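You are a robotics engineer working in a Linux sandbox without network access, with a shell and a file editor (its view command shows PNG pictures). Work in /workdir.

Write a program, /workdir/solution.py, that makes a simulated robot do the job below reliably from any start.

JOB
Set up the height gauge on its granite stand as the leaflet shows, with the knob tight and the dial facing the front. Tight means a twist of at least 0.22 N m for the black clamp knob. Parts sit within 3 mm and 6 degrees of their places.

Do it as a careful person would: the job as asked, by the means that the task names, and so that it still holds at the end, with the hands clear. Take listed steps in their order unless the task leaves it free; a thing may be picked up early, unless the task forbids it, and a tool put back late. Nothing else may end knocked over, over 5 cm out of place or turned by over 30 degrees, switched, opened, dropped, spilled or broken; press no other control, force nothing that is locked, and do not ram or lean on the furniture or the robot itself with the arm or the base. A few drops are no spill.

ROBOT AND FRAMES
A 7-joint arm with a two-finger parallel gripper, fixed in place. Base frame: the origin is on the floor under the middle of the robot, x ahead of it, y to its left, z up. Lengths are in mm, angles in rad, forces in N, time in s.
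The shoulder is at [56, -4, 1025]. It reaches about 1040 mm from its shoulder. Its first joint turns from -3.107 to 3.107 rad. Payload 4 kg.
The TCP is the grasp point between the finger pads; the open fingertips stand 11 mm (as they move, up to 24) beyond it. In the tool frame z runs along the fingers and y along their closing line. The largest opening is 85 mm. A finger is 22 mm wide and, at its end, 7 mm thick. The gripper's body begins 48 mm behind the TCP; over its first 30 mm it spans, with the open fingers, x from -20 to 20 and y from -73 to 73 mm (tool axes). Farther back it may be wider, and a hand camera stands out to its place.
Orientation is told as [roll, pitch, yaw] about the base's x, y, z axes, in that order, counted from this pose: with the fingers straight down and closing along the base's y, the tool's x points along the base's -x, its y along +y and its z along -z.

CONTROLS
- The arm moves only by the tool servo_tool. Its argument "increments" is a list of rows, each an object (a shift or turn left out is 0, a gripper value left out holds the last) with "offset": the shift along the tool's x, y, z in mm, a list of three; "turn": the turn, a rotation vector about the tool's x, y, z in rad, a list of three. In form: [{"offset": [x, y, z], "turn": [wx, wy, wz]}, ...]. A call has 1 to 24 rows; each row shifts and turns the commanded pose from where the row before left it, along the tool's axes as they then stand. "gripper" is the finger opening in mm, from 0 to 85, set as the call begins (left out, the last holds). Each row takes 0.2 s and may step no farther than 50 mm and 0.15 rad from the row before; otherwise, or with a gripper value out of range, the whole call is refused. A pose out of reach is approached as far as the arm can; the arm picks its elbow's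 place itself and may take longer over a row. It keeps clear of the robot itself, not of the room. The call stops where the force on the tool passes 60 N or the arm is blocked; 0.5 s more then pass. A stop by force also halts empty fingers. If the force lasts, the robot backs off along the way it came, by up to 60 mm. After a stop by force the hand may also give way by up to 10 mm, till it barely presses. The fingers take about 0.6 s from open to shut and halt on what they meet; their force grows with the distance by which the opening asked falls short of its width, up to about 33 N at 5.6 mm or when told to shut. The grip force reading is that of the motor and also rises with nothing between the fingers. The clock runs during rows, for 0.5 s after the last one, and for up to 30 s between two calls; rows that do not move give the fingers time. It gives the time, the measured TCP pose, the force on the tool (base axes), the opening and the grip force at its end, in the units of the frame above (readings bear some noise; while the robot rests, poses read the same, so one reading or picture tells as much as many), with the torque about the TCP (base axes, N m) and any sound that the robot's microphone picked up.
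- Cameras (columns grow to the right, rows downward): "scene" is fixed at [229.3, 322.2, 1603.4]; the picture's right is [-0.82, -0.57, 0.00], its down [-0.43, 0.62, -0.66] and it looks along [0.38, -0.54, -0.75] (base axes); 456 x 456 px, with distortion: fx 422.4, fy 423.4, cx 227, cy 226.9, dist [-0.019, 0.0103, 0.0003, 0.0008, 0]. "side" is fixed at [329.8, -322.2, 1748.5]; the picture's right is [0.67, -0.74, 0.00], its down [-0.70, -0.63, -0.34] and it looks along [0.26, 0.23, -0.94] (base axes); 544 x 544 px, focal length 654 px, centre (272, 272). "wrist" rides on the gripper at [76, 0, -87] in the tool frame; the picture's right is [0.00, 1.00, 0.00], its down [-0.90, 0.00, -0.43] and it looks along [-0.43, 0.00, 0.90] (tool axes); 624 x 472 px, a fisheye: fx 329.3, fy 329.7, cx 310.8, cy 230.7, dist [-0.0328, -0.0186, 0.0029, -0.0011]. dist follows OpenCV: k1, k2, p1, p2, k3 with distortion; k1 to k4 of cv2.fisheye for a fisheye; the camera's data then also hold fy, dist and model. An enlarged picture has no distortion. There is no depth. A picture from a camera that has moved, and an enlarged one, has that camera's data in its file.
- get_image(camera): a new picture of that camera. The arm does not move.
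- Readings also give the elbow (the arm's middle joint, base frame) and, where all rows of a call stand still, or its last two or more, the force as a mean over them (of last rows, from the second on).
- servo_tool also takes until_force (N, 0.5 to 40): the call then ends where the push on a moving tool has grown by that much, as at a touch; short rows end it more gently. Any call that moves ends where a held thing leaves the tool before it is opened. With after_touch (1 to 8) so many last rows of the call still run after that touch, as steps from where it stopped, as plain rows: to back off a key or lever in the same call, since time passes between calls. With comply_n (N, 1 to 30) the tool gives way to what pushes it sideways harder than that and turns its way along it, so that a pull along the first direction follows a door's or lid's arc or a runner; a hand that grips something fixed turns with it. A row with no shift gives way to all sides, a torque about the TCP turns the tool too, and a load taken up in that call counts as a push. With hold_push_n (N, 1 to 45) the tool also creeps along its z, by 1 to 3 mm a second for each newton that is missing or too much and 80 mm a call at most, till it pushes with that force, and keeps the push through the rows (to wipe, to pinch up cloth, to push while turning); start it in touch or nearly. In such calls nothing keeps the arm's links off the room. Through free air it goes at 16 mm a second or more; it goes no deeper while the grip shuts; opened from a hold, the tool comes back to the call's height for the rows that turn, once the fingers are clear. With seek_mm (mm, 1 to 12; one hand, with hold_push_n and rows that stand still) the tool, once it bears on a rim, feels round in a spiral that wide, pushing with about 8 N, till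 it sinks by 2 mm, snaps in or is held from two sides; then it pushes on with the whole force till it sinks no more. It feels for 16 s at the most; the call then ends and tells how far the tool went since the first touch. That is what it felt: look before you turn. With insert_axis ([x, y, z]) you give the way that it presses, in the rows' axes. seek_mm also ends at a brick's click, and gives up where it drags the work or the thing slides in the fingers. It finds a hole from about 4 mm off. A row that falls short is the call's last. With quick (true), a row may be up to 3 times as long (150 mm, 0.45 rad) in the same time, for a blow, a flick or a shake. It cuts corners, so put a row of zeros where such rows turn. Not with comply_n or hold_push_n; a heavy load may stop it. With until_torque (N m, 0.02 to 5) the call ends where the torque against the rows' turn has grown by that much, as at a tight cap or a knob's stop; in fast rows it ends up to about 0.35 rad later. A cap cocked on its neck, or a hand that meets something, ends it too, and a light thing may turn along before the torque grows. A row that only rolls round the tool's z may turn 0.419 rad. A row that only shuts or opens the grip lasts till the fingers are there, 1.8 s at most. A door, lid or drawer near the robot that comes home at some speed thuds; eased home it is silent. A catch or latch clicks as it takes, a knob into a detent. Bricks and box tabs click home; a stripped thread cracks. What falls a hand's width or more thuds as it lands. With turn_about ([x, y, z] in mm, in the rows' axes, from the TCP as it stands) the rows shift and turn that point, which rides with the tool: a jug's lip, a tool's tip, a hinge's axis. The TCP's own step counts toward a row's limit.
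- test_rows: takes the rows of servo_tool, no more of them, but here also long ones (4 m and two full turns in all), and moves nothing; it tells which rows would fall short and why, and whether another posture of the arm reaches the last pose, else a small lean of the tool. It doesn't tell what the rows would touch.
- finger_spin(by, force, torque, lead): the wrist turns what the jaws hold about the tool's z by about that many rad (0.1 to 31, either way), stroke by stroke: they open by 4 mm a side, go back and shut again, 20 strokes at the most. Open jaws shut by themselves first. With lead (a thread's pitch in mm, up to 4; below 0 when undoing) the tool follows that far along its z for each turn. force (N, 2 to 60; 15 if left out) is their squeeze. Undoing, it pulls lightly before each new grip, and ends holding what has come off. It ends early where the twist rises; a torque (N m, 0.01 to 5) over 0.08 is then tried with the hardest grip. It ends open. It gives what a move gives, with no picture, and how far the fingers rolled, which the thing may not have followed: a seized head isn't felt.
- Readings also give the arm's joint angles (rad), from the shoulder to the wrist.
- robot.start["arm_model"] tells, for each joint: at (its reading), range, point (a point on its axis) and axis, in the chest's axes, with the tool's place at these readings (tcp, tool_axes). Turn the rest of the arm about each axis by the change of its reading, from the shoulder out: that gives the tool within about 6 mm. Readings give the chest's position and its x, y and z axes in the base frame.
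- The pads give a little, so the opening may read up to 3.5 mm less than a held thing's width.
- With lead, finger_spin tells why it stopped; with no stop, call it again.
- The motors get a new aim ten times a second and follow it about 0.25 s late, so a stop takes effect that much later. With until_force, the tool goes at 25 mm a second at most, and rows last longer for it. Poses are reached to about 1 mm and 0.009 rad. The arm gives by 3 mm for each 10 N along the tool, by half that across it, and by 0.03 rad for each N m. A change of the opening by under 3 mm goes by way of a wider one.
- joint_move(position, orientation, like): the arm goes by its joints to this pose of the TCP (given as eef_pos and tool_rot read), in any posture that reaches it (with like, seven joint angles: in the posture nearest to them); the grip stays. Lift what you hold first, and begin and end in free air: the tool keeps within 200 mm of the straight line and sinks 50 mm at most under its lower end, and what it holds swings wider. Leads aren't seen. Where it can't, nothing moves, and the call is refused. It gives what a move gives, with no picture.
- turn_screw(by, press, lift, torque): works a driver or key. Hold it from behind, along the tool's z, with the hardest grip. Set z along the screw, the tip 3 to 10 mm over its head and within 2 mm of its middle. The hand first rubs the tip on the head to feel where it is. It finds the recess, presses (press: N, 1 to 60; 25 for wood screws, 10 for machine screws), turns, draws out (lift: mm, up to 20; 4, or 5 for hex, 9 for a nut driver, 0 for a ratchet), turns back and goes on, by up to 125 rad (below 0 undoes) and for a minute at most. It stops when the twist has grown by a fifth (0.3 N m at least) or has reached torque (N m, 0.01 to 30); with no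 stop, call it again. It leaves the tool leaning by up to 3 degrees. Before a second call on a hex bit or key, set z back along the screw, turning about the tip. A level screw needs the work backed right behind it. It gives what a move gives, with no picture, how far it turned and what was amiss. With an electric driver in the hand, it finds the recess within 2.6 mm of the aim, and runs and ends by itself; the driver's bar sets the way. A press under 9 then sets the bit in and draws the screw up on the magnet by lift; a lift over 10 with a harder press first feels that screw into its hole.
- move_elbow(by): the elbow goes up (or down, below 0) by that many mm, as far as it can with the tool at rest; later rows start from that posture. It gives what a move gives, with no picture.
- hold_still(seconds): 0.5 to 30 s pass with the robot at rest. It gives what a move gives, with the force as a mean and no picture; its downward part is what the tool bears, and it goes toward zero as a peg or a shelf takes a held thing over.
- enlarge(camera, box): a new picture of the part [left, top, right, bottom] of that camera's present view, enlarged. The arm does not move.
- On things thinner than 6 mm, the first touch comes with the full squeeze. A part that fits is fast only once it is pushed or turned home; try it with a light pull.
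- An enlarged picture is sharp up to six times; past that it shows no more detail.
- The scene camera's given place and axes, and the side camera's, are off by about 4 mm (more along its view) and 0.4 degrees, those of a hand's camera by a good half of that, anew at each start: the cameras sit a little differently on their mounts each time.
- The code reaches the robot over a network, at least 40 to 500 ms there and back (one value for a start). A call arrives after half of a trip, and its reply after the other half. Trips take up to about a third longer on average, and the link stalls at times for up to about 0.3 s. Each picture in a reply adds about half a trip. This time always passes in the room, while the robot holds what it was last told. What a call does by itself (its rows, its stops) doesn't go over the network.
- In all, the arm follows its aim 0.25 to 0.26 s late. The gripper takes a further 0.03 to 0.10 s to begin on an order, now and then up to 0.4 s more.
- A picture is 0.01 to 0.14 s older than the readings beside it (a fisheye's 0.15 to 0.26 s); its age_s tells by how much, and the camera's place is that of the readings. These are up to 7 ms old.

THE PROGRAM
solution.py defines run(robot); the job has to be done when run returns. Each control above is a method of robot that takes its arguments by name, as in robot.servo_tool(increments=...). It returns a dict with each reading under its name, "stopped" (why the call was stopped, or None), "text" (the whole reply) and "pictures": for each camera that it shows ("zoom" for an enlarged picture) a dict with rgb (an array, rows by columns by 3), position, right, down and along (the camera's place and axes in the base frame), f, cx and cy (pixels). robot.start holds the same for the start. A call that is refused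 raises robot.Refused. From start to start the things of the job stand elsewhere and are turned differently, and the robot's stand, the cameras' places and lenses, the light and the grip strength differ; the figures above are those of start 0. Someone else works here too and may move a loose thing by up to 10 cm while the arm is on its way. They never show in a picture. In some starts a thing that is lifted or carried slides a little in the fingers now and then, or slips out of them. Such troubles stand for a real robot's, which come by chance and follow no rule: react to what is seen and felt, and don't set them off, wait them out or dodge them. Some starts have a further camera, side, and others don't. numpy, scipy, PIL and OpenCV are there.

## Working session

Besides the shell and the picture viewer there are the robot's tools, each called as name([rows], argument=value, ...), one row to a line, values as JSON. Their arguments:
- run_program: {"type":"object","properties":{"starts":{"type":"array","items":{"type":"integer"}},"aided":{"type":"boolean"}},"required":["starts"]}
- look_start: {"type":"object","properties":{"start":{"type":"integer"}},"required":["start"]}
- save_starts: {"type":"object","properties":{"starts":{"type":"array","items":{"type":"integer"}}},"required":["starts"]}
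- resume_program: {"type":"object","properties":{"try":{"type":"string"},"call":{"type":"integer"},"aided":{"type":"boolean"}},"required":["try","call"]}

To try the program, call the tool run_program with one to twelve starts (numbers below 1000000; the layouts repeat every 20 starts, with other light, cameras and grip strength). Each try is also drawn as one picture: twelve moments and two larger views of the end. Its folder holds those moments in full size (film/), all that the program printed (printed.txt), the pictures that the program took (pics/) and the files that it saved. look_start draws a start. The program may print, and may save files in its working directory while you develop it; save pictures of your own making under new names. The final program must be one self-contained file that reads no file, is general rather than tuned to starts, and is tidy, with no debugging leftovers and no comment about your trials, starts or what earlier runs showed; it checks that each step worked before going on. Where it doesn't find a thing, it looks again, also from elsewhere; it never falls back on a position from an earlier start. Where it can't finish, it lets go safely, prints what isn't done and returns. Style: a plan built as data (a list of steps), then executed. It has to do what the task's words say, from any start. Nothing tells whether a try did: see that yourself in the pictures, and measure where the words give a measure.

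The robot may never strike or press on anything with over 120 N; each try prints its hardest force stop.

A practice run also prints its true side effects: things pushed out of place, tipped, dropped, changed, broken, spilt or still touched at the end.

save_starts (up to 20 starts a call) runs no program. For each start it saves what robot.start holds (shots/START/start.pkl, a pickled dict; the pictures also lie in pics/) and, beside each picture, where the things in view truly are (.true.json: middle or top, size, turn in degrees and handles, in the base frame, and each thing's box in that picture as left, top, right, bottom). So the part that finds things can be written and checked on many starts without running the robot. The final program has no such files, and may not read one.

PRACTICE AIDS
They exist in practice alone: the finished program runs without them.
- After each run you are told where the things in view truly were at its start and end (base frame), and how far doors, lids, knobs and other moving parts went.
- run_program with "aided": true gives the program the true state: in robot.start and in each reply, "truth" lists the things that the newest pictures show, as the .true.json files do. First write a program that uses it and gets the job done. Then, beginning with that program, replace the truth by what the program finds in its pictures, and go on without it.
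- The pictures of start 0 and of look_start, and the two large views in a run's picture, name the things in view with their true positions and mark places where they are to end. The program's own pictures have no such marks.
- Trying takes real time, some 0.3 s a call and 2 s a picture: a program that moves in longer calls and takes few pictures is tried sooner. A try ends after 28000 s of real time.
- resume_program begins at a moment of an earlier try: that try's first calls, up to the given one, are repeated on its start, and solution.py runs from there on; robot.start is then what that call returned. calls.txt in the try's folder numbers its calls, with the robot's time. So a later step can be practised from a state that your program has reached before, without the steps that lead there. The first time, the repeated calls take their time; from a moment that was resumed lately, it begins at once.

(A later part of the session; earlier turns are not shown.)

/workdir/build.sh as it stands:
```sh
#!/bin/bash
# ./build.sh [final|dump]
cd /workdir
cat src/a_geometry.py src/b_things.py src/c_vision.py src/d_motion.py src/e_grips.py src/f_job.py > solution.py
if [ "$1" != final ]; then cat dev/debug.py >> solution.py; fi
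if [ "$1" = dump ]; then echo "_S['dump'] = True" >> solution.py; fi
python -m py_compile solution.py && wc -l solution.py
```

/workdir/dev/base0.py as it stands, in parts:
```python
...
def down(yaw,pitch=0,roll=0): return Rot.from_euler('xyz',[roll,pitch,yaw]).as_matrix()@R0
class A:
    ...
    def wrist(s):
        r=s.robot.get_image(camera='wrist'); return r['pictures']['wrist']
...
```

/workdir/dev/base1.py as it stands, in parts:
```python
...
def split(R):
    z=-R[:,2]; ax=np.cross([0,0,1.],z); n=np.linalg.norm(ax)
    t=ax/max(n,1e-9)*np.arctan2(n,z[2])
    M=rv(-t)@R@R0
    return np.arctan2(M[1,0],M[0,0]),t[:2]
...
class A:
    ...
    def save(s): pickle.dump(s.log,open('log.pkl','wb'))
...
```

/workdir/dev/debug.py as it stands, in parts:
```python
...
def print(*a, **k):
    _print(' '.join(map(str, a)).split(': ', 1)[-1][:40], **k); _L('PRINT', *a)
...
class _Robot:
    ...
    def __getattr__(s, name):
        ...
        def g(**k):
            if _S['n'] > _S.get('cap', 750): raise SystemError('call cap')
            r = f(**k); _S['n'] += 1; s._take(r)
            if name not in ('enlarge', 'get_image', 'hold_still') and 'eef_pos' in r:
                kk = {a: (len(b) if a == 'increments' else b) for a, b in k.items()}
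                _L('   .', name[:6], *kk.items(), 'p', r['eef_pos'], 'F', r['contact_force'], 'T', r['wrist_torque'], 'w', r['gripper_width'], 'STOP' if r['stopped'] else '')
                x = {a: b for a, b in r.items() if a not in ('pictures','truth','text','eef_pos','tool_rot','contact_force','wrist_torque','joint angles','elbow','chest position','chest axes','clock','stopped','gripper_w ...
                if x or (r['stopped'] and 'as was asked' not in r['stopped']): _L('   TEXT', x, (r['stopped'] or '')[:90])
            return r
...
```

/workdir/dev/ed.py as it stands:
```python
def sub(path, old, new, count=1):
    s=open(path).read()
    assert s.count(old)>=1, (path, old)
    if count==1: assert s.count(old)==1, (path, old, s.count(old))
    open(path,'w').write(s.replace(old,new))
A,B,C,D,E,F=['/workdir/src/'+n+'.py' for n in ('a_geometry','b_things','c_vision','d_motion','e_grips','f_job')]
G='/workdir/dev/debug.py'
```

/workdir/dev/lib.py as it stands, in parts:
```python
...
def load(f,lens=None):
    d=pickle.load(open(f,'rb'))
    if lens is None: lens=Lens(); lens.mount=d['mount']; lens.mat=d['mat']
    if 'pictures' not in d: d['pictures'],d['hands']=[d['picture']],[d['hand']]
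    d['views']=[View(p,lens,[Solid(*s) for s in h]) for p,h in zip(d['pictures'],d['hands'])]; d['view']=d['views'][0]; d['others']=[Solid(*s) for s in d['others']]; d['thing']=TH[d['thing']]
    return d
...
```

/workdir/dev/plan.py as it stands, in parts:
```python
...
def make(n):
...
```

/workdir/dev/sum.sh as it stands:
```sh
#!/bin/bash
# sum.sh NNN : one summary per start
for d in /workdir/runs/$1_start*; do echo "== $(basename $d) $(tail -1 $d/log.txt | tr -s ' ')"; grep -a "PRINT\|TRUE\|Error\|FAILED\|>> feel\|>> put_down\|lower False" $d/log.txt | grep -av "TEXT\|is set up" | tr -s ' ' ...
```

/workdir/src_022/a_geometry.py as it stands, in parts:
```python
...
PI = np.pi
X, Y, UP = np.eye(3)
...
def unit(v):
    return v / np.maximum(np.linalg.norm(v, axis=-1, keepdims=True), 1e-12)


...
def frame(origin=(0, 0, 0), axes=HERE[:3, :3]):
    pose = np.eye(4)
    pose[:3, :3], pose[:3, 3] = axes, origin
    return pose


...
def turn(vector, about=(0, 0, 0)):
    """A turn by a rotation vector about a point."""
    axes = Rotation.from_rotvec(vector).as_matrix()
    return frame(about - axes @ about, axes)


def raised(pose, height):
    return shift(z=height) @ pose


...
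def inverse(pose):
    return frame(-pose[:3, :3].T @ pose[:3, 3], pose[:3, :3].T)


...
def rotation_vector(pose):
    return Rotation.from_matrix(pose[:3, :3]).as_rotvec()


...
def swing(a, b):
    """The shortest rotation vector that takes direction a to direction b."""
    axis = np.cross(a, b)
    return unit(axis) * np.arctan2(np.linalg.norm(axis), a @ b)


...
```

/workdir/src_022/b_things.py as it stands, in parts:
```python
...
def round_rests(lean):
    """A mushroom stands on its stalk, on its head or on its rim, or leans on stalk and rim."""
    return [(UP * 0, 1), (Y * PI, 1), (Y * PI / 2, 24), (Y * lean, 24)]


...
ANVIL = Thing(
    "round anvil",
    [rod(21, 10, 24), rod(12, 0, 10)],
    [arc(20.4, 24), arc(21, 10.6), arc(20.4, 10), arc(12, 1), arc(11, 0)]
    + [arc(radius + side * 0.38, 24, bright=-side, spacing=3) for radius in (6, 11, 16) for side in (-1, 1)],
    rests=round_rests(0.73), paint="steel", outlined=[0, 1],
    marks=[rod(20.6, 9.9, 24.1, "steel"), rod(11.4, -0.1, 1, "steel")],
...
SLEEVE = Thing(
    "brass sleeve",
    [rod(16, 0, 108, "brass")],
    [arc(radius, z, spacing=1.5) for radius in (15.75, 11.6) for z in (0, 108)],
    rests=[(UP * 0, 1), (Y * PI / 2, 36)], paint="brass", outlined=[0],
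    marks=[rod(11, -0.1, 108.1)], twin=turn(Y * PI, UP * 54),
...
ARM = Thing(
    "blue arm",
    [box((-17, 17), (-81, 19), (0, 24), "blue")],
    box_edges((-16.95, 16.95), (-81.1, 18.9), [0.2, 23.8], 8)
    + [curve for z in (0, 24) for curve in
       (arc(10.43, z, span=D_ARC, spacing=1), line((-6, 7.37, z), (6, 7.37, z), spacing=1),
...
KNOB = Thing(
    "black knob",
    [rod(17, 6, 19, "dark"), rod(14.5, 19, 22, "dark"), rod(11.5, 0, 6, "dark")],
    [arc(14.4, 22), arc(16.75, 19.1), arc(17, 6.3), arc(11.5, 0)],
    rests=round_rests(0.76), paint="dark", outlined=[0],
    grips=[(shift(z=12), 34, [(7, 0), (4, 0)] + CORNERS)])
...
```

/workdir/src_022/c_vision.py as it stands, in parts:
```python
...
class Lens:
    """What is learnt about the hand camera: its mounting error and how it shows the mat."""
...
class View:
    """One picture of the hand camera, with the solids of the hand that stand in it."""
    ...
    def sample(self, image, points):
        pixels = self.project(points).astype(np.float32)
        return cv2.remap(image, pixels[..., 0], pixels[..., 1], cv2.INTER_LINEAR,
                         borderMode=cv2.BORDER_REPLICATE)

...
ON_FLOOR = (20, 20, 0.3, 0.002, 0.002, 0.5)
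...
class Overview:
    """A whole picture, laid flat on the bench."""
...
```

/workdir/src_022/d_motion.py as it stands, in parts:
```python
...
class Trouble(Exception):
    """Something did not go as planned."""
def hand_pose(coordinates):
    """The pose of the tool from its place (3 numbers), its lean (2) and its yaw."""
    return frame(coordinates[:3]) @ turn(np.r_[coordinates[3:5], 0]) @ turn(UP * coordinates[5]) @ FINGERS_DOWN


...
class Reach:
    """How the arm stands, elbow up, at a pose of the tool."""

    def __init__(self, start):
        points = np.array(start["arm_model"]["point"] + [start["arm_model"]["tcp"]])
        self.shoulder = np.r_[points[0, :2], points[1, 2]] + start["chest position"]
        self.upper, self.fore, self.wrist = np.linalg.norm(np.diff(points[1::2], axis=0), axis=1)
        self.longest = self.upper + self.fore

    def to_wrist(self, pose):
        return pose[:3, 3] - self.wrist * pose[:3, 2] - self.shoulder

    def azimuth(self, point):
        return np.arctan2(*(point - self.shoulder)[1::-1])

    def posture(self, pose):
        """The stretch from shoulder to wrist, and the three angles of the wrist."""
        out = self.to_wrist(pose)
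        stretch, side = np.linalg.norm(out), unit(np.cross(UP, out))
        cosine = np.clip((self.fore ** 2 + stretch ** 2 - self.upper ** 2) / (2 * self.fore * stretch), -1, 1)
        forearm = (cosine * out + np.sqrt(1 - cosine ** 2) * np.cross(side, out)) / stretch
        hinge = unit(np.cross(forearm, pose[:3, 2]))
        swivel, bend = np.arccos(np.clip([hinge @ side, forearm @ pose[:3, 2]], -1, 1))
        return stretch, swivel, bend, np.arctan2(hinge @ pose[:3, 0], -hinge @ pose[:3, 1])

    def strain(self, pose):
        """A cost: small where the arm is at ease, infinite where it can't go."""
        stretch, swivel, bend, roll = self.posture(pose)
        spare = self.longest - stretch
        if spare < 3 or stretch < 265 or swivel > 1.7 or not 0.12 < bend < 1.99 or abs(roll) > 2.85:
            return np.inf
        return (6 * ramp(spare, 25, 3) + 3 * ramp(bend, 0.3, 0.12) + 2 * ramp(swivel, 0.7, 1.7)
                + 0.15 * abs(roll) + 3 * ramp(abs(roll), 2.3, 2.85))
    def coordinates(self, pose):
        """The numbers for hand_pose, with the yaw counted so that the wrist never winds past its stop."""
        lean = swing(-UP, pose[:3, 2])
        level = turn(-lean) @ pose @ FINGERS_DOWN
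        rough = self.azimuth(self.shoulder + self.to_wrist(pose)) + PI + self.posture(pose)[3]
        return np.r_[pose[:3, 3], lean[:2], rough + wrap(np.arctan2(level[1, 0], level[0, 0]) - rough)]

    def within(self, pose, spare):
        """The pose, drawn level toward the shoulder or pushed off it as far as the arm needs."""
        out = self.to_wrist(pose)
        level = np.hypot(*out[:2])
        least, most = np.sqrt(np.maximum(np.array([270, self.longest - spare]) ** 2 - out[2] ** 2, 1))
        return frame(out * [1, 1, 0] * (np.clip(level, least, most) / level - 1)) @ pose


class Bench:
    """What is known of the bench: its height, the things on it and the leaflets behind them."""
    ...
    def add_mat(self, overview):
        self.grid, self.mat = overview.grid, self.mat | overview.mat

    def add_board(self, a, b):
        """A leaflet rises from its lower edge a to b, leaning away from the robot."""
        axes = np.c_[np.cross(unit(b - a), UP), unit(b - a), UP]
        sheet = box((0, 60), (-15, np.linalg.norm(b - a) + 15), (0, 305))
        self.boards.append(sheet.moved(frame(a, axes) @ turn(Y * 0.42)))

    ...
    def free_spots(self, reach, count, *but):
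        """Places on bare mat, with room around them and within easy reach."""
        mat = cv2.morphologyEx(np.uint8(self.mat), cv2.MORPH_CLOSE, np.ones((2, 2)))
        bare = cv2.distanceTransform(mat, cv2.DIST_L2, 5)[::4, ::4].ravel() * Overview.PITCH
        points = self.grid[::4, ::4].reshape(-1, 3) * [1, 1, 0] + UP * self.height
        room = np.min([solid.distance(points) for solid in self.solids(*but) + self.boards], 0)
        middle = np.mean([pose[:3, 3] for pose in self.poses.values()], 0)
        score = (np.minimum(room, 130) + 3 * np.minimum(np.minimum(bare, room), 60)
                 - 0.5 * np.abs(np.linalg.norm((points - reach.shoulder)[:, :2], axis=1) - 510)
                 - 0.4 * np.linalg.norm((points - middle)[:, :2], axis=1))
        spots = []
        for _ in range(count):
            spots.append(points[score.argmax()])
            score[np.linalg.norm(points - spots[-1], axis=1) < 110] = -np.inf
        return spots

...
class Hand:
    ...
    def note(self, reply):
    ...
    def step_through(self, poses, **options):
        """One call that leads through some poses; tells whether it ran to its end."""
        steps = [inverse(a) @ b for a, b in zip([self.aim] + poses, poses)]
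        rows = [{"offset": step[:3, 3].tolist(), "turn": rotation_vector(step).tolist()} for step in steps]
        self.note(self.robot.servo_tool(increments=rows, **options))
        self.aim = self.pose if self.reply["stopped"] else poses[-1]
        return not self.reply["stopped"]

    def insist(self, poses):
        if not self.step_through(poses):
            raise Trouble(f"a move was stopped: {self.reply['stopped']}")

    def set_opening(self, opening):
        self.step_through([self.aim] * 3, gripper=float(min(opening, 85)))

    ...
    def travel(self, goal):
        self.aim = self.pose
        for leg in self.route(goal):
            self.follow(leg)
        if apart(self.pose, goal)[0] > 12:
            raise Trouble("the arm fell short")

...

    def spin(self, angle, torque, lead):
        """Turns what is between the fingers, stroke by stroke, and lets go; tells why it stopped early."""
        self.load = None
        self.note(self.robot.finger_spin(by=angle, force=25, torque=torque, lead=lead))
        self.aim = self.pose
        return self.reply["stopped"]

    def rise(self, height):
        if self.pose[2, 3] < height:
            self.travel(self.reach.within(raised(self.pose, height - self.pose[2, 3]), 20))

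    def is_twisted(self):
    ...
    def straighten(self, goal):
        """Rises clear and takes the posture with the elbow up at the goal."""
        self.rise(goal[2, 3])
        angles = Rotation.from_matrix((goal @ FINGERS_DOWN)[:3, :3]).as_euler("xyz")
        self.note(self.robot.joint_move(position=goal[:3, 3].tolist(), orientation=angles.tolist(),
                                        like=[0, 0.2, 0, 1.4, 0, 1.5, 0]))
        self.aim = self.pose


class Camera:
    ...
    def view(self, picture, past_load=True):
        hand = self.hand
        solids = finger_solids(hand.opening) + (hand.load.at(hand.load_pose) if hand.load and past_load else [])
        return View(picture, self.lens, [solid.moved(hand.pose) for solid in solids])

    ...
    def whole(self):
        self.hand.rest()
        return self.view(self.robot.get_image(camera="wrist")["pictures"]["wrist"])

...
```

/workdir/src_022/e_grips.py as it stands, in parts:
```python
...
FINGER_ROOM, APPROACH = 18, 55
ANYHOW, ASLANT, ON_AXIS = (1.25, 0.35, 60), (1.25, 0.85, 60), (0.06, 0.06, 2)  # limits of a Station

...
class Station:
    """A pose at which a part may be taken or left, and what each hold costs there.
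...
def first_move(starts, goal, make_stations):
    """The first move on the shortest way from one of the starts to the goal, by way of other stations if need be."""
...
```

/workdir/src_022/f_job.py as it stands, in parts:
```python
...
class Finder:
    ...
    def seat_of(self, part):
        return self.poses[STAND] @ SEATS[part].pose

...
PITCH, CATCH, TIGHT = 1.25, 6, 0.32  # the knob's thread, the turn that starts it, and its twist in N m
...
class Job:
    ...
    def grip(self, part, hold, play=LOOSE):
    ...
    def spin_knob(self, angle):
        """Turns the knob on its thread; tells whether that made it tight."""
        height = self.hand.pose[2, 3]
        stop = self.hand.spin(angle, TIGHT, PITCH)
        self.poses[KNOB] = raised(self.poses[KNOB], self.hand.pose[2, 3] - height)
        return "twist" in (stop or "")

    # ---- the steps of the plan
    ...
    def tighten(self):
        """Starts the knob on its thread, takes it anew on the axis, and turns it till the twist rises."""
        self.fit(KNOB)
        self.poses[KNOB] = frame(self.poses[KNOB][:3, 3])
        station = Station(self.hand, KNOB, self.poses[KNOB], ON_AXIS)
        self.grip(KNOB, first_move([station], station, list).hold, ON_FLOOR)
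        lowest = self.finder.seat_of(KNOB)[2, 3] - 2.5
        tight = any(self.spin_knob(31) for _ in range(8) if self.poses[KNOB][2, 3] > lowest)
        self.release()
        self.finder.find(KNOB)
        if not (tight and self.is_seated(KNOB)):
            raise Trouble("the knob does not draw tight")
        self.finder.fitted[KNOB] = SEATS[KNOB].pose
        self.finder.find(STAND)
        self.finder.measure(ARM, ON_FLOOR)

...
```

```bash
cd /workdir && python - <<'E'
exec(open('dev/ed.py').read())
sub(D,'''    def posture(self, pose):
        """The stretch from shoulder to wrist, and the three angles of the wrist."""
        out = self.to_wrist(pose)
        stretch, side = np.linalg.norm(out), unit(np.cross(UP, out))
        cosine = np.clip((self.fore ** 2 + stretch ** 2 - self.upper ** 2) / (2 * self.fore * stretch), -1, 1)
        forearm = (cosine * out + np.sqrt(1 - cosine ** 2) * np.cross(side, out)) / stretch
        hinge = unit(np.cross(forearm, pose[:3, 2]))
        swivel, bend = np.arccos(np.clip([hinge @ side, forearm @ pose[:3, 2]], -1, 1))
        return stretch, swivel, bend, np.arctan2(hinge @ pose[:3, 0], -hinge @ pose[:3, 1])

    def strain(self, pose):
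        """A cost: small where the arm is at ease, infinite where it can't go."""
        stretch, swivel, bend, roll = self.posture(pose)
        spare = self.longest - stretch
        if spare < 3 or stretch < 265 or swivel > 1.7 or not 0.12 < bend < 1.99 or abs(roll) > 2.85:
            return np.inf
''','''    def forearm(self, pose):
        """The direction from the elbow to the wrist."""
        out = self.to_wrist(pose)
        stretch, ahead = np.linalg.norm(out), unit(out)
        cosine = np.clip((self.fore ** 2 + stretch ** 2 - self.upper ** 2) / (2 * self.fore * stretch), -1, 1)
        return cosine * ahead + np.sqrt(1 - cosine ** 2) * unit(ahead * ahead[2] - UP)

    def posture(self, pose):
        """The stretch from shoulder to wrist, and the three angles of the wrist."""
        out, forearm = self.to_wrist(pose), self.forearm(pose)
        hinge = unit(np.cross(forearm, pose[:3, 2]))
        swivel, bend = np.arccos(np.clip([hinge @ unit(np.cross(UP, out)), forearm @ pose[:3, 2]], -1, 1))
        return np.linalg.norm(out), swivel, bend, np.arctan2(hinge @ pose[:3, 0], -hinge @ pose[:3, 1])

    def strain(self, pose):
        """A cost: small where the arm is at ease, infinite where it can't go."""
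        stretch, swivel, bend, roll = self.posture(pose)
        spare, is_cramped = self.longest - stretch, np.hypot(*self.to_wrist(pose)[:2]) < self.OFF_AXIS - 5
        if spare < 3 or stretch < self.FOLDED - 5 or is_cramped:
            return np.inf
        if swivel > 1.7 or not 0.12 < bend < self.BENT - 0.01 or abs(roll) > 2.85:
            return np.inf
''')
sub(D,'''    """How the arm stands, elbow up, at a pose of the tool."""

''','''    """How the arm stands, elbow up, at a pose of the tool."""

    FOLDED, OFF_AXIS = 270, 195  # the wrist's least distance from the shoulder, and from the upright through it
    BENT = 2.0  # the wrist's greatest bend

''')
sub(D,'''        """The pose, drawn level toward the shoulder or pushed off it as far as the arm needs."""
        out = self.to_wrist(pose)
        level = np.hypot(*out[:2])
        least, most = np.sqrt(np.maximum(np.array([270, self.longest - spare]) ** 2 - out[2] ** 2, 1))
        return frame(out * [1, 1, 0] * (np.clip(level, least, most) / level - 1)) @ pose
''','''        """The pose, drawn toward the shoulder, pushed off it or unbent as far as the arm needs."""
        out = self.to_wrist(pose)
        level, stretches = np.hypot(*out[:2]), np.array([self.FOLDED, self.longest - spare])
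        least, most = np.sqrt(np.maximum(stretches ** 2 - out[2] ** 2, self.OFF_AXIS ** 2))
        pose = frame(out * [1, 1, 0] * (np.clip(level, least, most) / level - 1)) @ pose
        bend = swing(pose[:3, 2], self.forearm(pose))
        excess = np.linalg.norm(bend) - self.BENT
        return turn(unit(bend) * excess, pose[:3, 3]) @ pose if excess > 0 else pose
''')
sub(D,'''    def spin(self, angle, torque, lead):
        """Turns what is between the fingers, stroke by stroke, and lets go; tells why it stopped early."""
        self.load = None
        self.note(self.robot.finger_spin(by=angle, force=25, torque=torque, lead=lead))
        self.aim = self.pose
        return self.reply["stopped"]

    def rise(self, height):
        if self.pose[2, 3] < height:
            self.travel(self.reach.within(raised(self.pose, height - self.pose[2, 3]), 20))
''','''    def screw(self, axis, angle, torque, lead):
        """Screws down what is between the fingers, about the upright through a point, and lets go;
        tells whether the twist rose to the torque."""
        self.load = None
        if self.pose[2, 2] > -0.997:
            return self.screw_aslant(axis, angle, torque, lead)
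        self.note(self.robot.finger_spin(by=angle, force=25, torque=torque, lead=lead))
        self.aim = self.pose
        return "twist" in (self.reply["stopped"] or "")

    def screw_aslant(self, axis, angle, torque, lead):
        """The same for a hand that leans, and so has to swing to and fro as a whole."""
        middle, opening = self.aim, self.opening + 10
        sweep = [yaw for yaw in np.linspace(0.55, -0.55, 23) if self.reach.strain(turn(UP * yaw, axis) @ middle) < np.inf]
        if len(sweep) < 8:
            raise Trouble("the arm has no room to swing")
        for done in np.arange(0, angle, sweep[0] - sweep[-1]):
            stroke = [turn(UP * yaw, axis) @ raised(middle, (yaw - sweep[0] - done) * lead / (2 * PI)) for yaw in sweep]
            self.set_opening(opening)
            self.insist(self.arc_to(stroke[0], axis))
            self.set_opening(0)
            if not self.step_through(stroke[1:], until_torque=torque):
                break
        stop = self.reply["stopped"] or ""
        self.set_opening(opening)
        return "torque" in stop or "twist" in stop

    def arc_to(self, goal, axis):
        """Poses that lead to a goal which is the aim swung about the upright through a point."""
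        yaw = rotation_vector(self.aim @ inverse(goal))[2]
        return [turn(UP * yaw * t, axis) @ goal for t in np.linspace(1, 0, int(abs(yaw) / 0.1) + 3)[1:]]

    def rise(self, height):
        """Goes up to a height, to end with the fingers pointing down."""
        if self.pose[2, 3] < height:
            x, y, *_, yaw = self.reach.coordinates(self.pose)
            self.travel(self.reach.within(hand_pose(np.array([x, y, height, 0, 0, yaw])), 20))
''')
sub(D,'''        self.rise(goal[2, 3])
        angles''','''        with contextlib.suppress(Trouble):
            self.rise(goal[2, 3])
        if self.pose[2, 3] < self.bench.height + 270:
            raise Trouble("the hand does not get clear")
        angles''')
sub(E,'''ANYHOW, ASLANT, ON_AXIS = (1.25, 0.35, 60), (1.25, 0.85, 60), (0.06, 0.06, 2)  # limits of a Station''','''ANYHOW, ASLANT, ON_AXIS = (1.25, 0.35, 60), (1.25, 0.85, 60), (0.6, 0.06, 2)  # limits of a Station''')
sub(F,'''        stop = self.hand.spin(angle, TIGHT, PITCH)
        self.poses[KNOB] = raised(self.poses[KNOB], self.hand.pose[2, 3] - height)
        return "twist" in (stop or "")
''','''        is_tight = self.hand.screw(self.poses[KNOB][:3, 3], angle, TIGHT, PITCH)
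        self.poses[KNOB] = raised(self.poses[KNOB], self.hand.pose[2, 3] - height)
        return is_tight
''')
sub(F,'''        station = Station(self.hand, KNOB, self.poses[KNOB], ON_AXIS)
        self.grip(KNOB, first_move([station], station, list).hold, ON_FLOOR)
''','''        start, end = (Station(self.hand, KNOB, pose, ON_AXIS) for pose in (self.poses[KNOB], self.finder.seat_of(KNOB)))
        self.grip(KNOB, first_move([start], end, list).hold, ON_FLOOR)
''')
sub(B,"rests=round_rests(0.73)","rests=round_rests(0.82)")
sub(G,"'w', r['gripper_width'], 'STOP'","'w', r['gripper_width'], 'j', np.round(r['joint angles'], 1)[[0, 2, 4, 5]].tolist(), 'STOP'")
E
cat /tmp/base_022_exa.txt /tmp/base_time.txt; grep -a "as was asked" -h runs/0[01]*/log.txt | head -3; grep -n "until_torque" -r runs/*/calls.txt | head -3
```

```text
 69  115.5    . servo_ ('increments', 8) ('until_force', 6) p [598.1, -91.2, 815.5] F [-3.1, 1.4, 1.0] T [0.03, 0.11, 0.01] w 42.2 stopped in row 5: the force on the tool changed by as much as was asked; the commanded pose now lies on the row's line, as far along as the tool got
 69  115.5    TEXT {'stopped': "stopped in row 5: the force on the tool changed by as much as was asked; the commanded pose now lies on the row's line, as far along as the tool got", 'gripper_width': 42.2, 'grasp_force': 20.1, "joints allow a turn about the tool's z of": [3.142, -4.538], 'stopped in row 5': "the force on the tool changed by as much as was asked; the commanded pose now lies on the row's line, as far along as the tool got"} 
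 70  116.7    . servo_ ('increments', 5) ('until_force', 8) p [598.5, -93.3, 815.6] F [-0.9, 0.3, -0.3] T [-0.02, 0.03, 0.01] w 42.2 stopped in row 3: the force on the tool changed by as much as was asked; the commanded pose now lies on the row's line, as far along as the tool got
```

```bash
cd /workdir && python - <<'E'
exec(open('dev/ed.py').read())
s=open(D).read()
a=s.index('    def screw_aslant('); b=s.index('    def rise(self, height)')
s=s[:a]+'''    def screw_aslant(self, axis, angle, torque, lead):
        """The same for a hand that leans, and so has to swing to and fro as a whole."""
        def swing_back(yaw):
            self.set_opening(opening)
            self.circle(axis, yaw - rotation_vector(self.aim @ inverse(middle))[2], 0.1)

        middle, opening = self.aim, self.opening + 10
        yaws = [yaw for yaw in np.arange(-11, 12) * 0.05 if self.reach.strain(turn(UP * yaw, axis) @ middle) < np.inf]
        if len(yaws) < 8:
            raise Trouble("the arm has no room to swing")
        for _ in np.arange(0, angle, np.ptp(yaws)):
            swing_back(max(yaws))
            self.set_opening(0)
            if not self.circle(axis, -np.ptp(yaws), 0.05, lead, until_torque=torque):
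                break
        stop = self.reply["stopped"] or ""
        swing_back(0)
        return "torque" in stop

    def circle(self, axis, angle, pace, lead=0.0, **options):
        """Swings the hand about the upright through a point, rising by the lead with each turn."""
        angles = np.linspace(0, angle, int(abs(angle) / pace) + 2)[1:]
        return self.step_through([turn(UP * a, axis) @ raised(self.aim, a * lead / (2 * PI)) for a in angles], **options)

'''+s[b:]
open(D,'w').write(s)
E
ls runs/022_start83/pics | head -8; cat /tmp/base_022_exa.txt /tmp/base_time.txt
```

```text
000_scene.json
000_scene.png
000_side.json
000_side.png
000_wrist.json
000_wrist.png
007_wrist.json
007_wrist.png
```

```bash
cd /workdir && cat runs/022_start83/pics/007_wrist.json | tr -d ' \n' | cut -c1-600; echo; ls runs/022_start83/pics | grep wrist.png | tr '\n' ' '; cat >> dev/lib.py <<'E'
import json
def pic(f):
    p=json.load(open(f[:-4]+'.json')); p['rgb']=np.array(Image.open(f).convert('RGB')); return p
E
cat > dev/t22.py <<'E'
exec(open('/workdir/dev/lib.py').read())
ims=[]
for run in sys.argv[1:]:
    lens=Lens(); b=Bench(740)
    for f in sorted(glob.glob(f'/workdir/runs/{run}/pics/*_wrist.png'))[1:4]:
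        o=Overview(View(pic(f),lens,[]),740); b.add_mat(o)
    im=o.view.sample(o.view.rgb,o.grid).astype(np.uint8)
    ims+=[im,np.dstack([np.uint8(b.mat)*255]*3)]
Image.fromarray(np.hstack(ims)).save('/workdir/pics/a.png'); print(o.grid[0,0],o.grid[-1,-1])
E
python dev/t22.py 022_start83 022_start86 021_start92
```

```text
{"position":[471.7,0.2,1201.4],"right":[0.0025,-1.0,0.0003],"down":[-1.0,-0.0025,0.0043],"along":[-0.0043,-0.0003,-1.0],"f":329.3,"cx":310.8,"cy":230.7,"fy":329.7,"dist":[-0.0328,-0.0186,0.0029,-0.0011],"model":"fisheye","age_s":0.21}

000_wrist.png 007_wrist.png 021_wrist.png 025_wrist.png 170_wrist.png 273_wrist.png [ 210. -660.  740.] [990. 660. 740.]
```

View /workdir/pics/a.png

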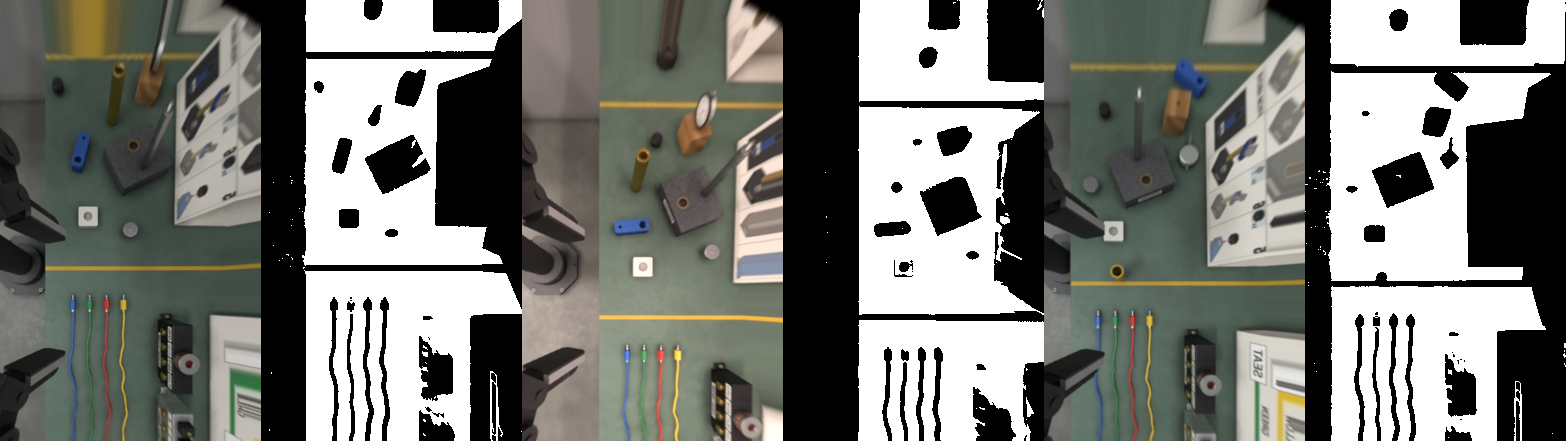

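```bash
cd /workdir && python - <<'E'
exec(open('dev/ed.py').read())
sub(D,'''        """Places on bare mat, with room around them and within easy reach."""
        mat = cv2.morphologyEx(np.uint8(self.mat), cv2.MORPH_CLOSE, np.ones((2, 2)))
        bare = cv2.distanceTransform(mat, cv2.DIST_L2, 5)[::4, ::4].ravel() * Overview.PITCH
''','''        """Places on bare mat and off its edge, with room around them and within easy reach."""
        mat = cv2.medianBlur(np.uint8(self.mat), 5)
        whole = cv2.morphologyEx(mat, cv2.MORPH_CLOSE, np.ones((41, 41)))
        bare, inland = (cv2.distanceTransform(mask, cv2.DIST_L2, 5)[::4, ::4].ravel() * Overview.PITCH
                        for mask in (mat, whole))
''')
sub(D,'''        score = (np.minimum(room, 130) + 3 * np.minimum(np.minimum(bare, room), 60)
''','''        score = (np.minimum(room, 130) + 3 * np.minimum(np.minimum(bare, room), 60) + 5 * np.minimum(inland, 90)
''')
E
cat > dev/t22.py <<'E'
__name__='x'
exec(open('/workdir/dev/plan.py').read())
ims=[]
for run in sys.argv[1:]:
    job=make(int(run.split('start')[1])%20); b=job.bench; b.mat=False; b.boards=[]
    lens=Lens()
    for f in sorted(glob.glob(f'/workdir/runs/{run}/pics/*_wrist.png'))[1:4]:
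        o=Overview(View(pic(f),lens,[]),740); b.add_mat(o)
        for e in o.boards: b.add_board(*e)
    im=np.dstack([np.uint8(b.mat)*255]*3)
    for k,parts in enumerate(([ANVIL],[ANVIL,SLEEVE,ARM,KNOB])):
        for s in b.free_spots(job.hand.reach,2,*parts): cv2.circle(im,(int((s[0]-210)/3),int((s[1]+660)/3)),18-3*k,(255,0,0) if k else (0,0,255),2)
    ims.append(im)
Image.fromarray(np.hstack(ims)).save('/workdir/pics/a.png')
E
python dev/t22.py 022_start83 022_start86 021_start92 022_start82 022_start85 022_start84; cat /tmp/base_022_exa.txt /tmp/base_time.txt
```

```text
(no output)
```

View /workdir/pics/a.png

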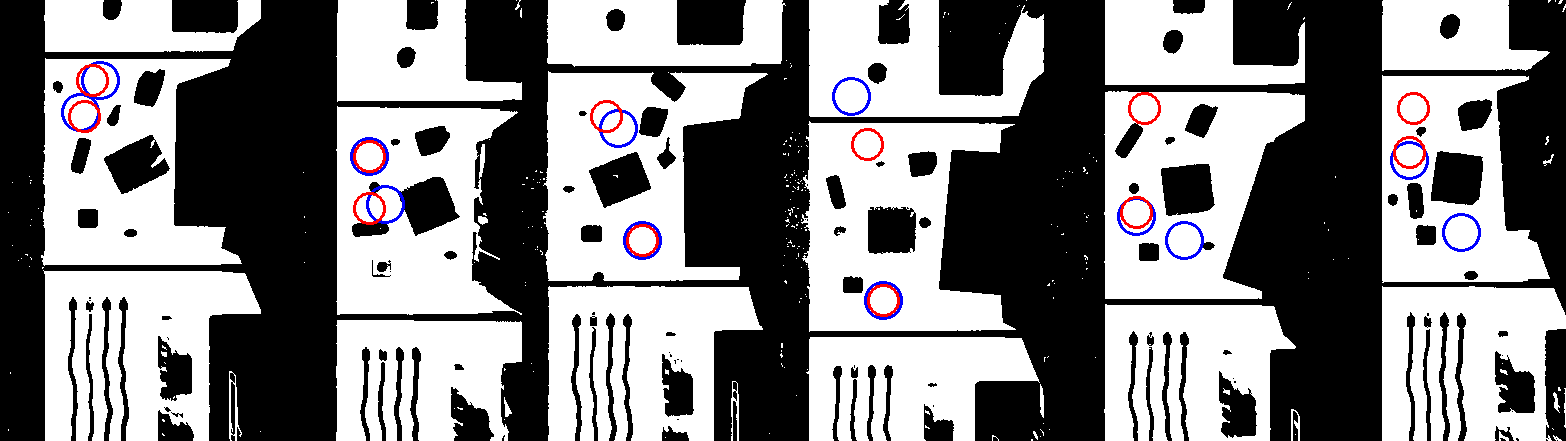

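```bash
cd /workdir && python - <<'E'
exec(open('dev/ed.py').read())
sub(D,'''        """Places on bare mat and off its edge, with room around them and within easy reach."""
        mat = cv2.medianBlur(np.uint8(self.mat), 5)
''','''        """Places on the job's own patch of mat and off its edge, with room around them and within easy reach."""
        middle = np.mean([pose[:3, 3] for pose in self.poses.values()], 0)
        _, patches = cv2.connectedComponents(cv2.medianBlur(np.uint8(self.mat), 3), connectivity=4)
        nearby = patches[(patches > 0) & (np.linalg.norm(self.grid - middle, axis=2) < 250)]
        mat = np.uint8(patches == np.bincount(nearby).argmax())
''')
sub(D,'''        middle = np.mean([pose[:3, 3] for pose in self.poses.values()], 0)
        score =''','''        score =''')
E
python dev/t22.py 022_start83 022_start86 021_start92 022_start82 022_start85 022_start84; cat /tmp/base_022_exa.txt /tmp/base_time.txt; ./build.sh dump
```

```text
1916 solution.py
```

View /workdir/pics/a.png

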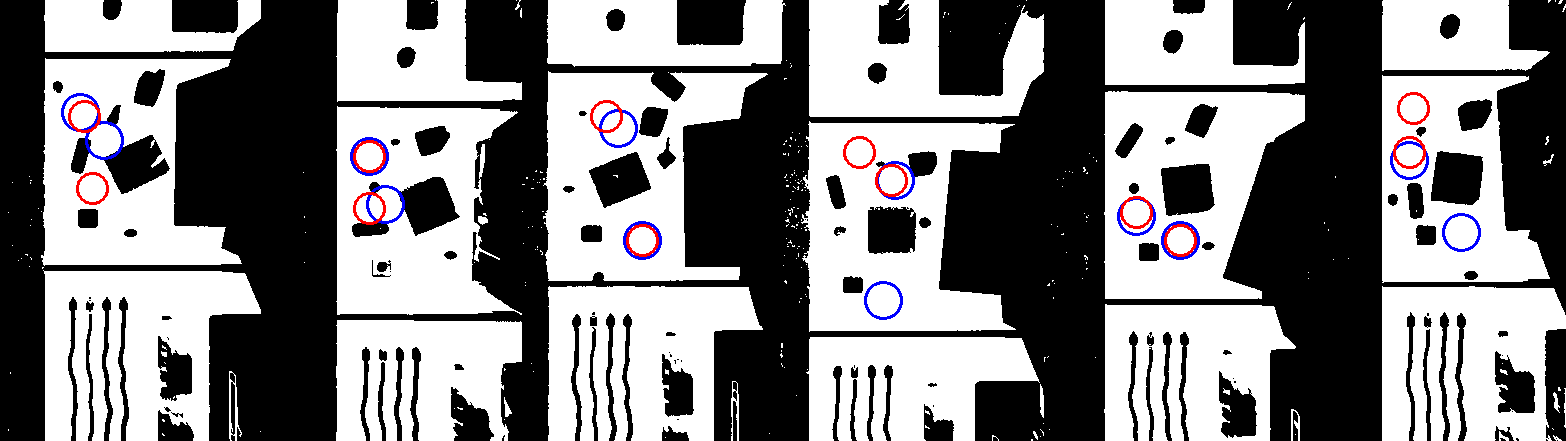

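```bash
cd /workdir && python - <<'E'
exec(open('dev/ed.py').read())
sub(D,'''        mat = np.uint8(patches == np.bincount(nearby).argmax())
        whole = cv2.morphologyEx(mat, cv2.MORPH_CLOSE, np.ones((41, 41)))
''','''        own = np.uint8(patches == np.bincount(nearby).argmax())
        whole = cv2.morphologyEx(cv2.medianBlur(np.uint8(self.mat), 7), cv2.MORPH_CLOSE, np.ones((41, 41)))
''')
sub(D,"for mask in (mat, whole))","for mask in (own, whole))")
E
python dev/t22.py 022_start83 022_start86 021_start92 022_start82 022_start85 022_start84; ./build.sh dump; cat /tmp/base_022_exa.txt /tmp/base_time.txt
```

```text
1916 solution.py
```

run_program(starts=[86,77,84,92], aided=true)

```text
start 86: the program ran to its end; ended at 1946 s after 751 calls; force stops 0; side effects: none; picture: runs/023_start86/film.png
truly, at the start (base frame, mm): granite gauge stand middle [703.0, -44.0, 831.0], turned -112.0 degrees; round anvil middle [766.0, 99.0, 752.0], turned 178.0 degrees; brass height sleeve middle [551.0, -100.0, 794.0], turned -48.0 degrees; blue gauge arm middle [536.0, 25.0, 752.0], turned -96.0 degrees; dial gauge middle [711.0, -236.0, 801.0], turned -107.0 degrees; black clamp knob middle [609.0, -230.0, 751.0], turned 48.0 degrees; blue hose plug middle [525.0, 395.0, 748.0], turned -176.0 degrees; green hose plug middle [575.0, 395.0, 748.0], turned -176.0 degrees; red hose plug middle [625.0, 395.0, 748.0], turned -176.0 degrees; anvil holder middle [570.0, 140.0, 747.0], turned -90.0 degrees; yellow hose plug middle [675.0, 395.0, 748.0], turned -176.0 degrees
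truly, at the end (base frame, mm): granite gauge stand middle [725.0, -48.0, 831.0], turned -121.0 degrees; round anvil middle [699.0, -33.0, 780.0], turned -175.0 degrees; brass height sleeve middle [755.0, -66.0, 832.0], turned -56.0 degrees; blue gauge arm middle [728.0, -50.0, 897.0], turned -121.0 degrees; dial gauge middle [711.0, -236.0, 801.0], turned -107.0 degrees; black clamp knob middle [755.0, -65.0, 926.0], turned 161.0 degrees; gauge holder middle [711.0, -237.0, 764.0], turned -107.0 degrees; leaflet middle [945.0, -22.0, 873.0], turned -89.0 degrees; worn felt middle [640.0, -480.0, 752.0], turned -90.0 degrees; brass hand nut middle [690.0, -630.0, 869.0], turned -90.0 degrees; steel flange middle [690.0, -630.0, 854.0], turned -90.0 degrees; anvil holder middle [570.0, 140.0, 747.0], turned -90.0 degrees; new felt middle [690.0, -630.0, 836.0], turned -90.0 degrees
        ^^^^^^^^^^^^^^^^^^^^^^^^^^^^^
SystemError: call cap

start 77: the program ran to its end; ended at 829 s after 361 calls; force stops 0; side effects: none; picture: runs/023_start77/film.png
truly, at the start (base frame, mm): granite gauge stand middle [623.0, 7.0, 831.0], turned -99.0 degrees; round anvil middle [475.0, 44.0, 752.0], turned -18.0 degrees; brass height sleeve middle [607.0, 175.0, 794.0], turned 151.0 degrees; blue gauge arm middle [472.0, -204.0, 752.0], turned 155.0 degrees; dial gauge middle [657.0, -171.0, 801.0], turned -94.0 degrees; black clamp knob middle [732.0, -240.0, 751.0], turned -110.0 degrees; anvil holder middle [520.0, 140.0, 747.0], turned -90.0 degrees; blue hose plug middle [475.0, 394.0, 748.0], turned -176.0 degrees; green hose plug middle [525.0, 394.0, 748.0], turned -176.0 degrees; red hose plug middle [575.0, 394.0, 748.0], turned -176.0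 degrees; yellow hose plug middle [625.0, 394.0, 748.0], turned -176.0 degrees
truly, at the end (base frame, mm): granite gauge stand middle [623.0, 7.0, 831.0], turned -99.0 degrees; round anvil middle [594.0, 12.0, 780.0], turned 14.0 degrees; brass height sleeve middle [657.0, 1.0, 832.0], turned 142.0 degrees; blue gauge arm middle [628.0, 6.0, 898.0], turned -100.0 degrees; dial gauge middle [594.0, 12.0, 923.0], turned -99.0 degrees; black clamp knob middle [658.0, 1.0, 921.0], turned -64.0 degrees; anvil holder middle [520.0, 140.0, 747.0], turned -90.0 degrees
the brass sleeve slipped out of the fing
the blue arm slipped out of the fingers
the fingers missed the blue arm
The height gauge is set up.

start 84: the program ran to its end; ended at 636 s after 232 calls; force stops 0; side effects: none; picture: runs/023_start84/film.png
truly, at the start (base frame, mm): granite gauge stand middle [658.0, -129.0, 831.0], turned -83.0 degrees; round anvil middle [697.0, 154.0, 752.0], turned 70.0 degrees; brass height sleeve middle [471.0, -65.0, 794.0], turned -39.0 degrees; blue gauge arm middle [538.0, -63.0, 752.0], turned -6.0 degrees; dial gauge middle [705.0, -314.0, 801.0], turned -101.0 degrees; black clamp knob middle [554.0, -268.0, 751.0], turned 6.0 degrees
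truly, at the end (base frame, mm): granite gauge stand middle [658.0, -129.0, 831.0], turned -83.0 degrees; round anvil middle [628.0, -133.0, 780.0], turned 22.0 degrees; brass height sleeve middle [693.0, -124.0, 832.0], turned -39.0 degrees; blue gauge arm middle [662.0, -128.0, 898.0], turned -83.0 degrees; dial gauge middle [628.0, -132.0, 923.0], turned -83.0 degrees; black clamp knob middle [692.0, -125.0, 921.0], turned -26.0 degrees; anvil holder middle [570.0, 40.0, 747.0], turned -90.0 degrees
The height gauge is set up.

start 92: the program ran to its end; ended at 760 s after 341 calls; force stops 0; side effects: none; picture: runs/023_start92/film.png
truly, at the start (base frame, mm): granite gauge stand middle [501.0, -117.0, 831.0], turned 158.0 degrees; round anvil middle [357.0, -87.0, 752.0], turned -57.0 degrees; brass height sleeve middle [439.0, 169.0, 794.0], turned -6.0 degrees; blue gauge arm middle [643.0, -398.0, 752.0], turned -49.0 degrees; dial gauge middle [638.0, -195.0, 749.0], turned -174.0 degrees; black clamp knob middle [396.0, -307.0, 751.0], turned -90.0 degrees; gauge holder middle [597.0, -286.0, 764.0], turned -81.0 degrees
truly, at the end (base frame, mm): granite gauge stand middle [501.0, -117.0, 831.0], turned 158.0 degrees; round anvil middle [512.0, -89.0, 780.0], turned -113.0 degrees; brass height sleeve middle [487.0, -150.0, 832.0], turned -56.0 degrees; blue gauge arm middle [499.0, -121.0, 898.0], turned 158.0 degrees; dial gauge middle [512.0, -90.0, 923.0], turned 158.0 degrees; black clamp knob middle [488.0, -150.0, 921.0], turned -98.0 degrees; anvil holder middle [420.0, 40.0, 747.0], turned -90.0 degrees
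the arm fell short
The height gauge is set up.
```

```bash
cd /workdir; cat /tmp/base_022_exa.txt /tmp/base_time.txt; dev/sum.sh 023; grep -an "tighten" runs/023_start86/log.txt | head
```

```text
n 107 good 23 cpu 9.9 low shares [np.float64(0.46), np.float64(0.76), np.float64(0.77), np.float64(0.78), np.float64(0.78), np.float64(0.8), np.float64(0.83), np.float64(0.83)]
WRONG 022_start82/f106_anvil_exa - share 0.60 d 122 a 13 merit 1.1
WRONG 022_start82/f166_anvil_exa near share 0.62 d 11 a 86 merit 2.6
miss  022_start82/f181_anvil_exa near share 0.41 d 6 a 14 merit 1.7
WRONG 022_start82/f229_anvil_exa - share 0.66 d 178 a 75 merit 1.6
WRONG 022_start82/f289_anvil_exa - share 0.78 d 252 a 62 merit 2.3
WRONG 022_start82/f299_anvil_exa - share 0.76 d 255 a 62 merit 2.5
WRONG 022_start82/f307_anvil_exa - share 0.64 d 265 a 2 merit 1.4
WRONG 022_start82/f316_anvil_exa - share 0.69 d 280 a 10 merit 2.1
WRONG 022_start82/f324_anvil_exa - share 0.64 d 284 a 33 merit 2.2
WRONG 022_start82/f360_anvil_exa - share 0.87 d 281 a 2 merit 2.6
miss  022_start84/f233_knob_exa near share 0.46 d 2 a 6 merit 2.1
false shares [np.float64(0.87), np.float64(0.78), np.float64(0.76), np.float64(0.69), np.float64(0.66), np.float64(0.64), np.float64(0.64), np.float64(0.62), np.float64(0.6), np.float64(0.52), np.float64(0.52), np.float64(0.5)]

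real	10m15.184s
user	17m40.427s
sys	0m3.479s
== 023_start77 361 828.6 cpu 61.577154472
 63 110.9 >> feel 4 10
 89 156.5 PRINT put the sleeve over the column: the brass sleeve slipped out of the fingers
153 268.4 PRINT put the arm onto the column: the blue arm slipped out of the fingers
177 317.0 PRINT put the arm onto the column: the fingers missed the blue arm
183 328.7 FIT FAILED blue arm 0.01 n 3 [ 463.96 -206.18 751.99] yaw 164.5 tilt 0.0 | true [453.0, -282.0, 752.0] 166.0 0
361 828.6 TRUE anvil [0, 1, 0] t0 sleev [1, 0, 0] t0 arm [0, 1, 0] t0 y0 knob [0, 1, 0] t0 gauge [0, 1, -1] t0 y0
== 023_start84 232 635.4 cpu 38.337415132
232 635.4 TRUE anvil [0, 0, 0] t0 sleev [-1, 0, 0] t0 arm [-1, 0, 0] t0 y0 knob [0, -1, 0] t0 gauge [-1, 0, -1] t0 y0
== 023_start86 751 1946.0 cpu 33.247256753
751 1946.0 !! tighten Error ~~~~~~~~~~~~~~~~~^^^^^^^^^^^^^^^^^^^^^^^^^^^
 if _S['n'] > _S.get('cap', 750): raise SystemError('call cap')
SystemError: call cap
 if _S['n'] > _S.get('cap', 750): raise SystemError('call cap')
SystemError: call cap
751 1946.0 TRUE anvil [1, 0, 0] t0 sleev [0, 0, 0] t0 arm [0, 0, -1] t2 y0 knob [-1, -1, 5] t0 gauge [168, 115, -123] t0 y13
== 023_start92 341 760.5 cpu 69.301907556
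194 499.5 PRINT screw the knob on tight: the arm fell short
256 624.6 << lower False cpu 0.0
267 635.4 << lower False cpu 0.0
275 643.9 << lower False cpu 0.0
284 652.9 << lower False cpu 0.0
285 653.9 >> put_down
341 760.5 TRUE anvil [0, 0, 0] t0 sleev [1, 1, 0] t0 arm [0, 0, 0] t0 y0 knob [0, 0, 0] t0 gauge [0, 1, -1] t0 y0
178:138  239.5 >> tighten
811:751 1946.0 !! tighten Error  ~~~~~~~~~~~~~~~~~^^^^^^^^^^^^^^^^^^^^^^^^^^^
839:  File "solution.py", line 1722, in tighten
```

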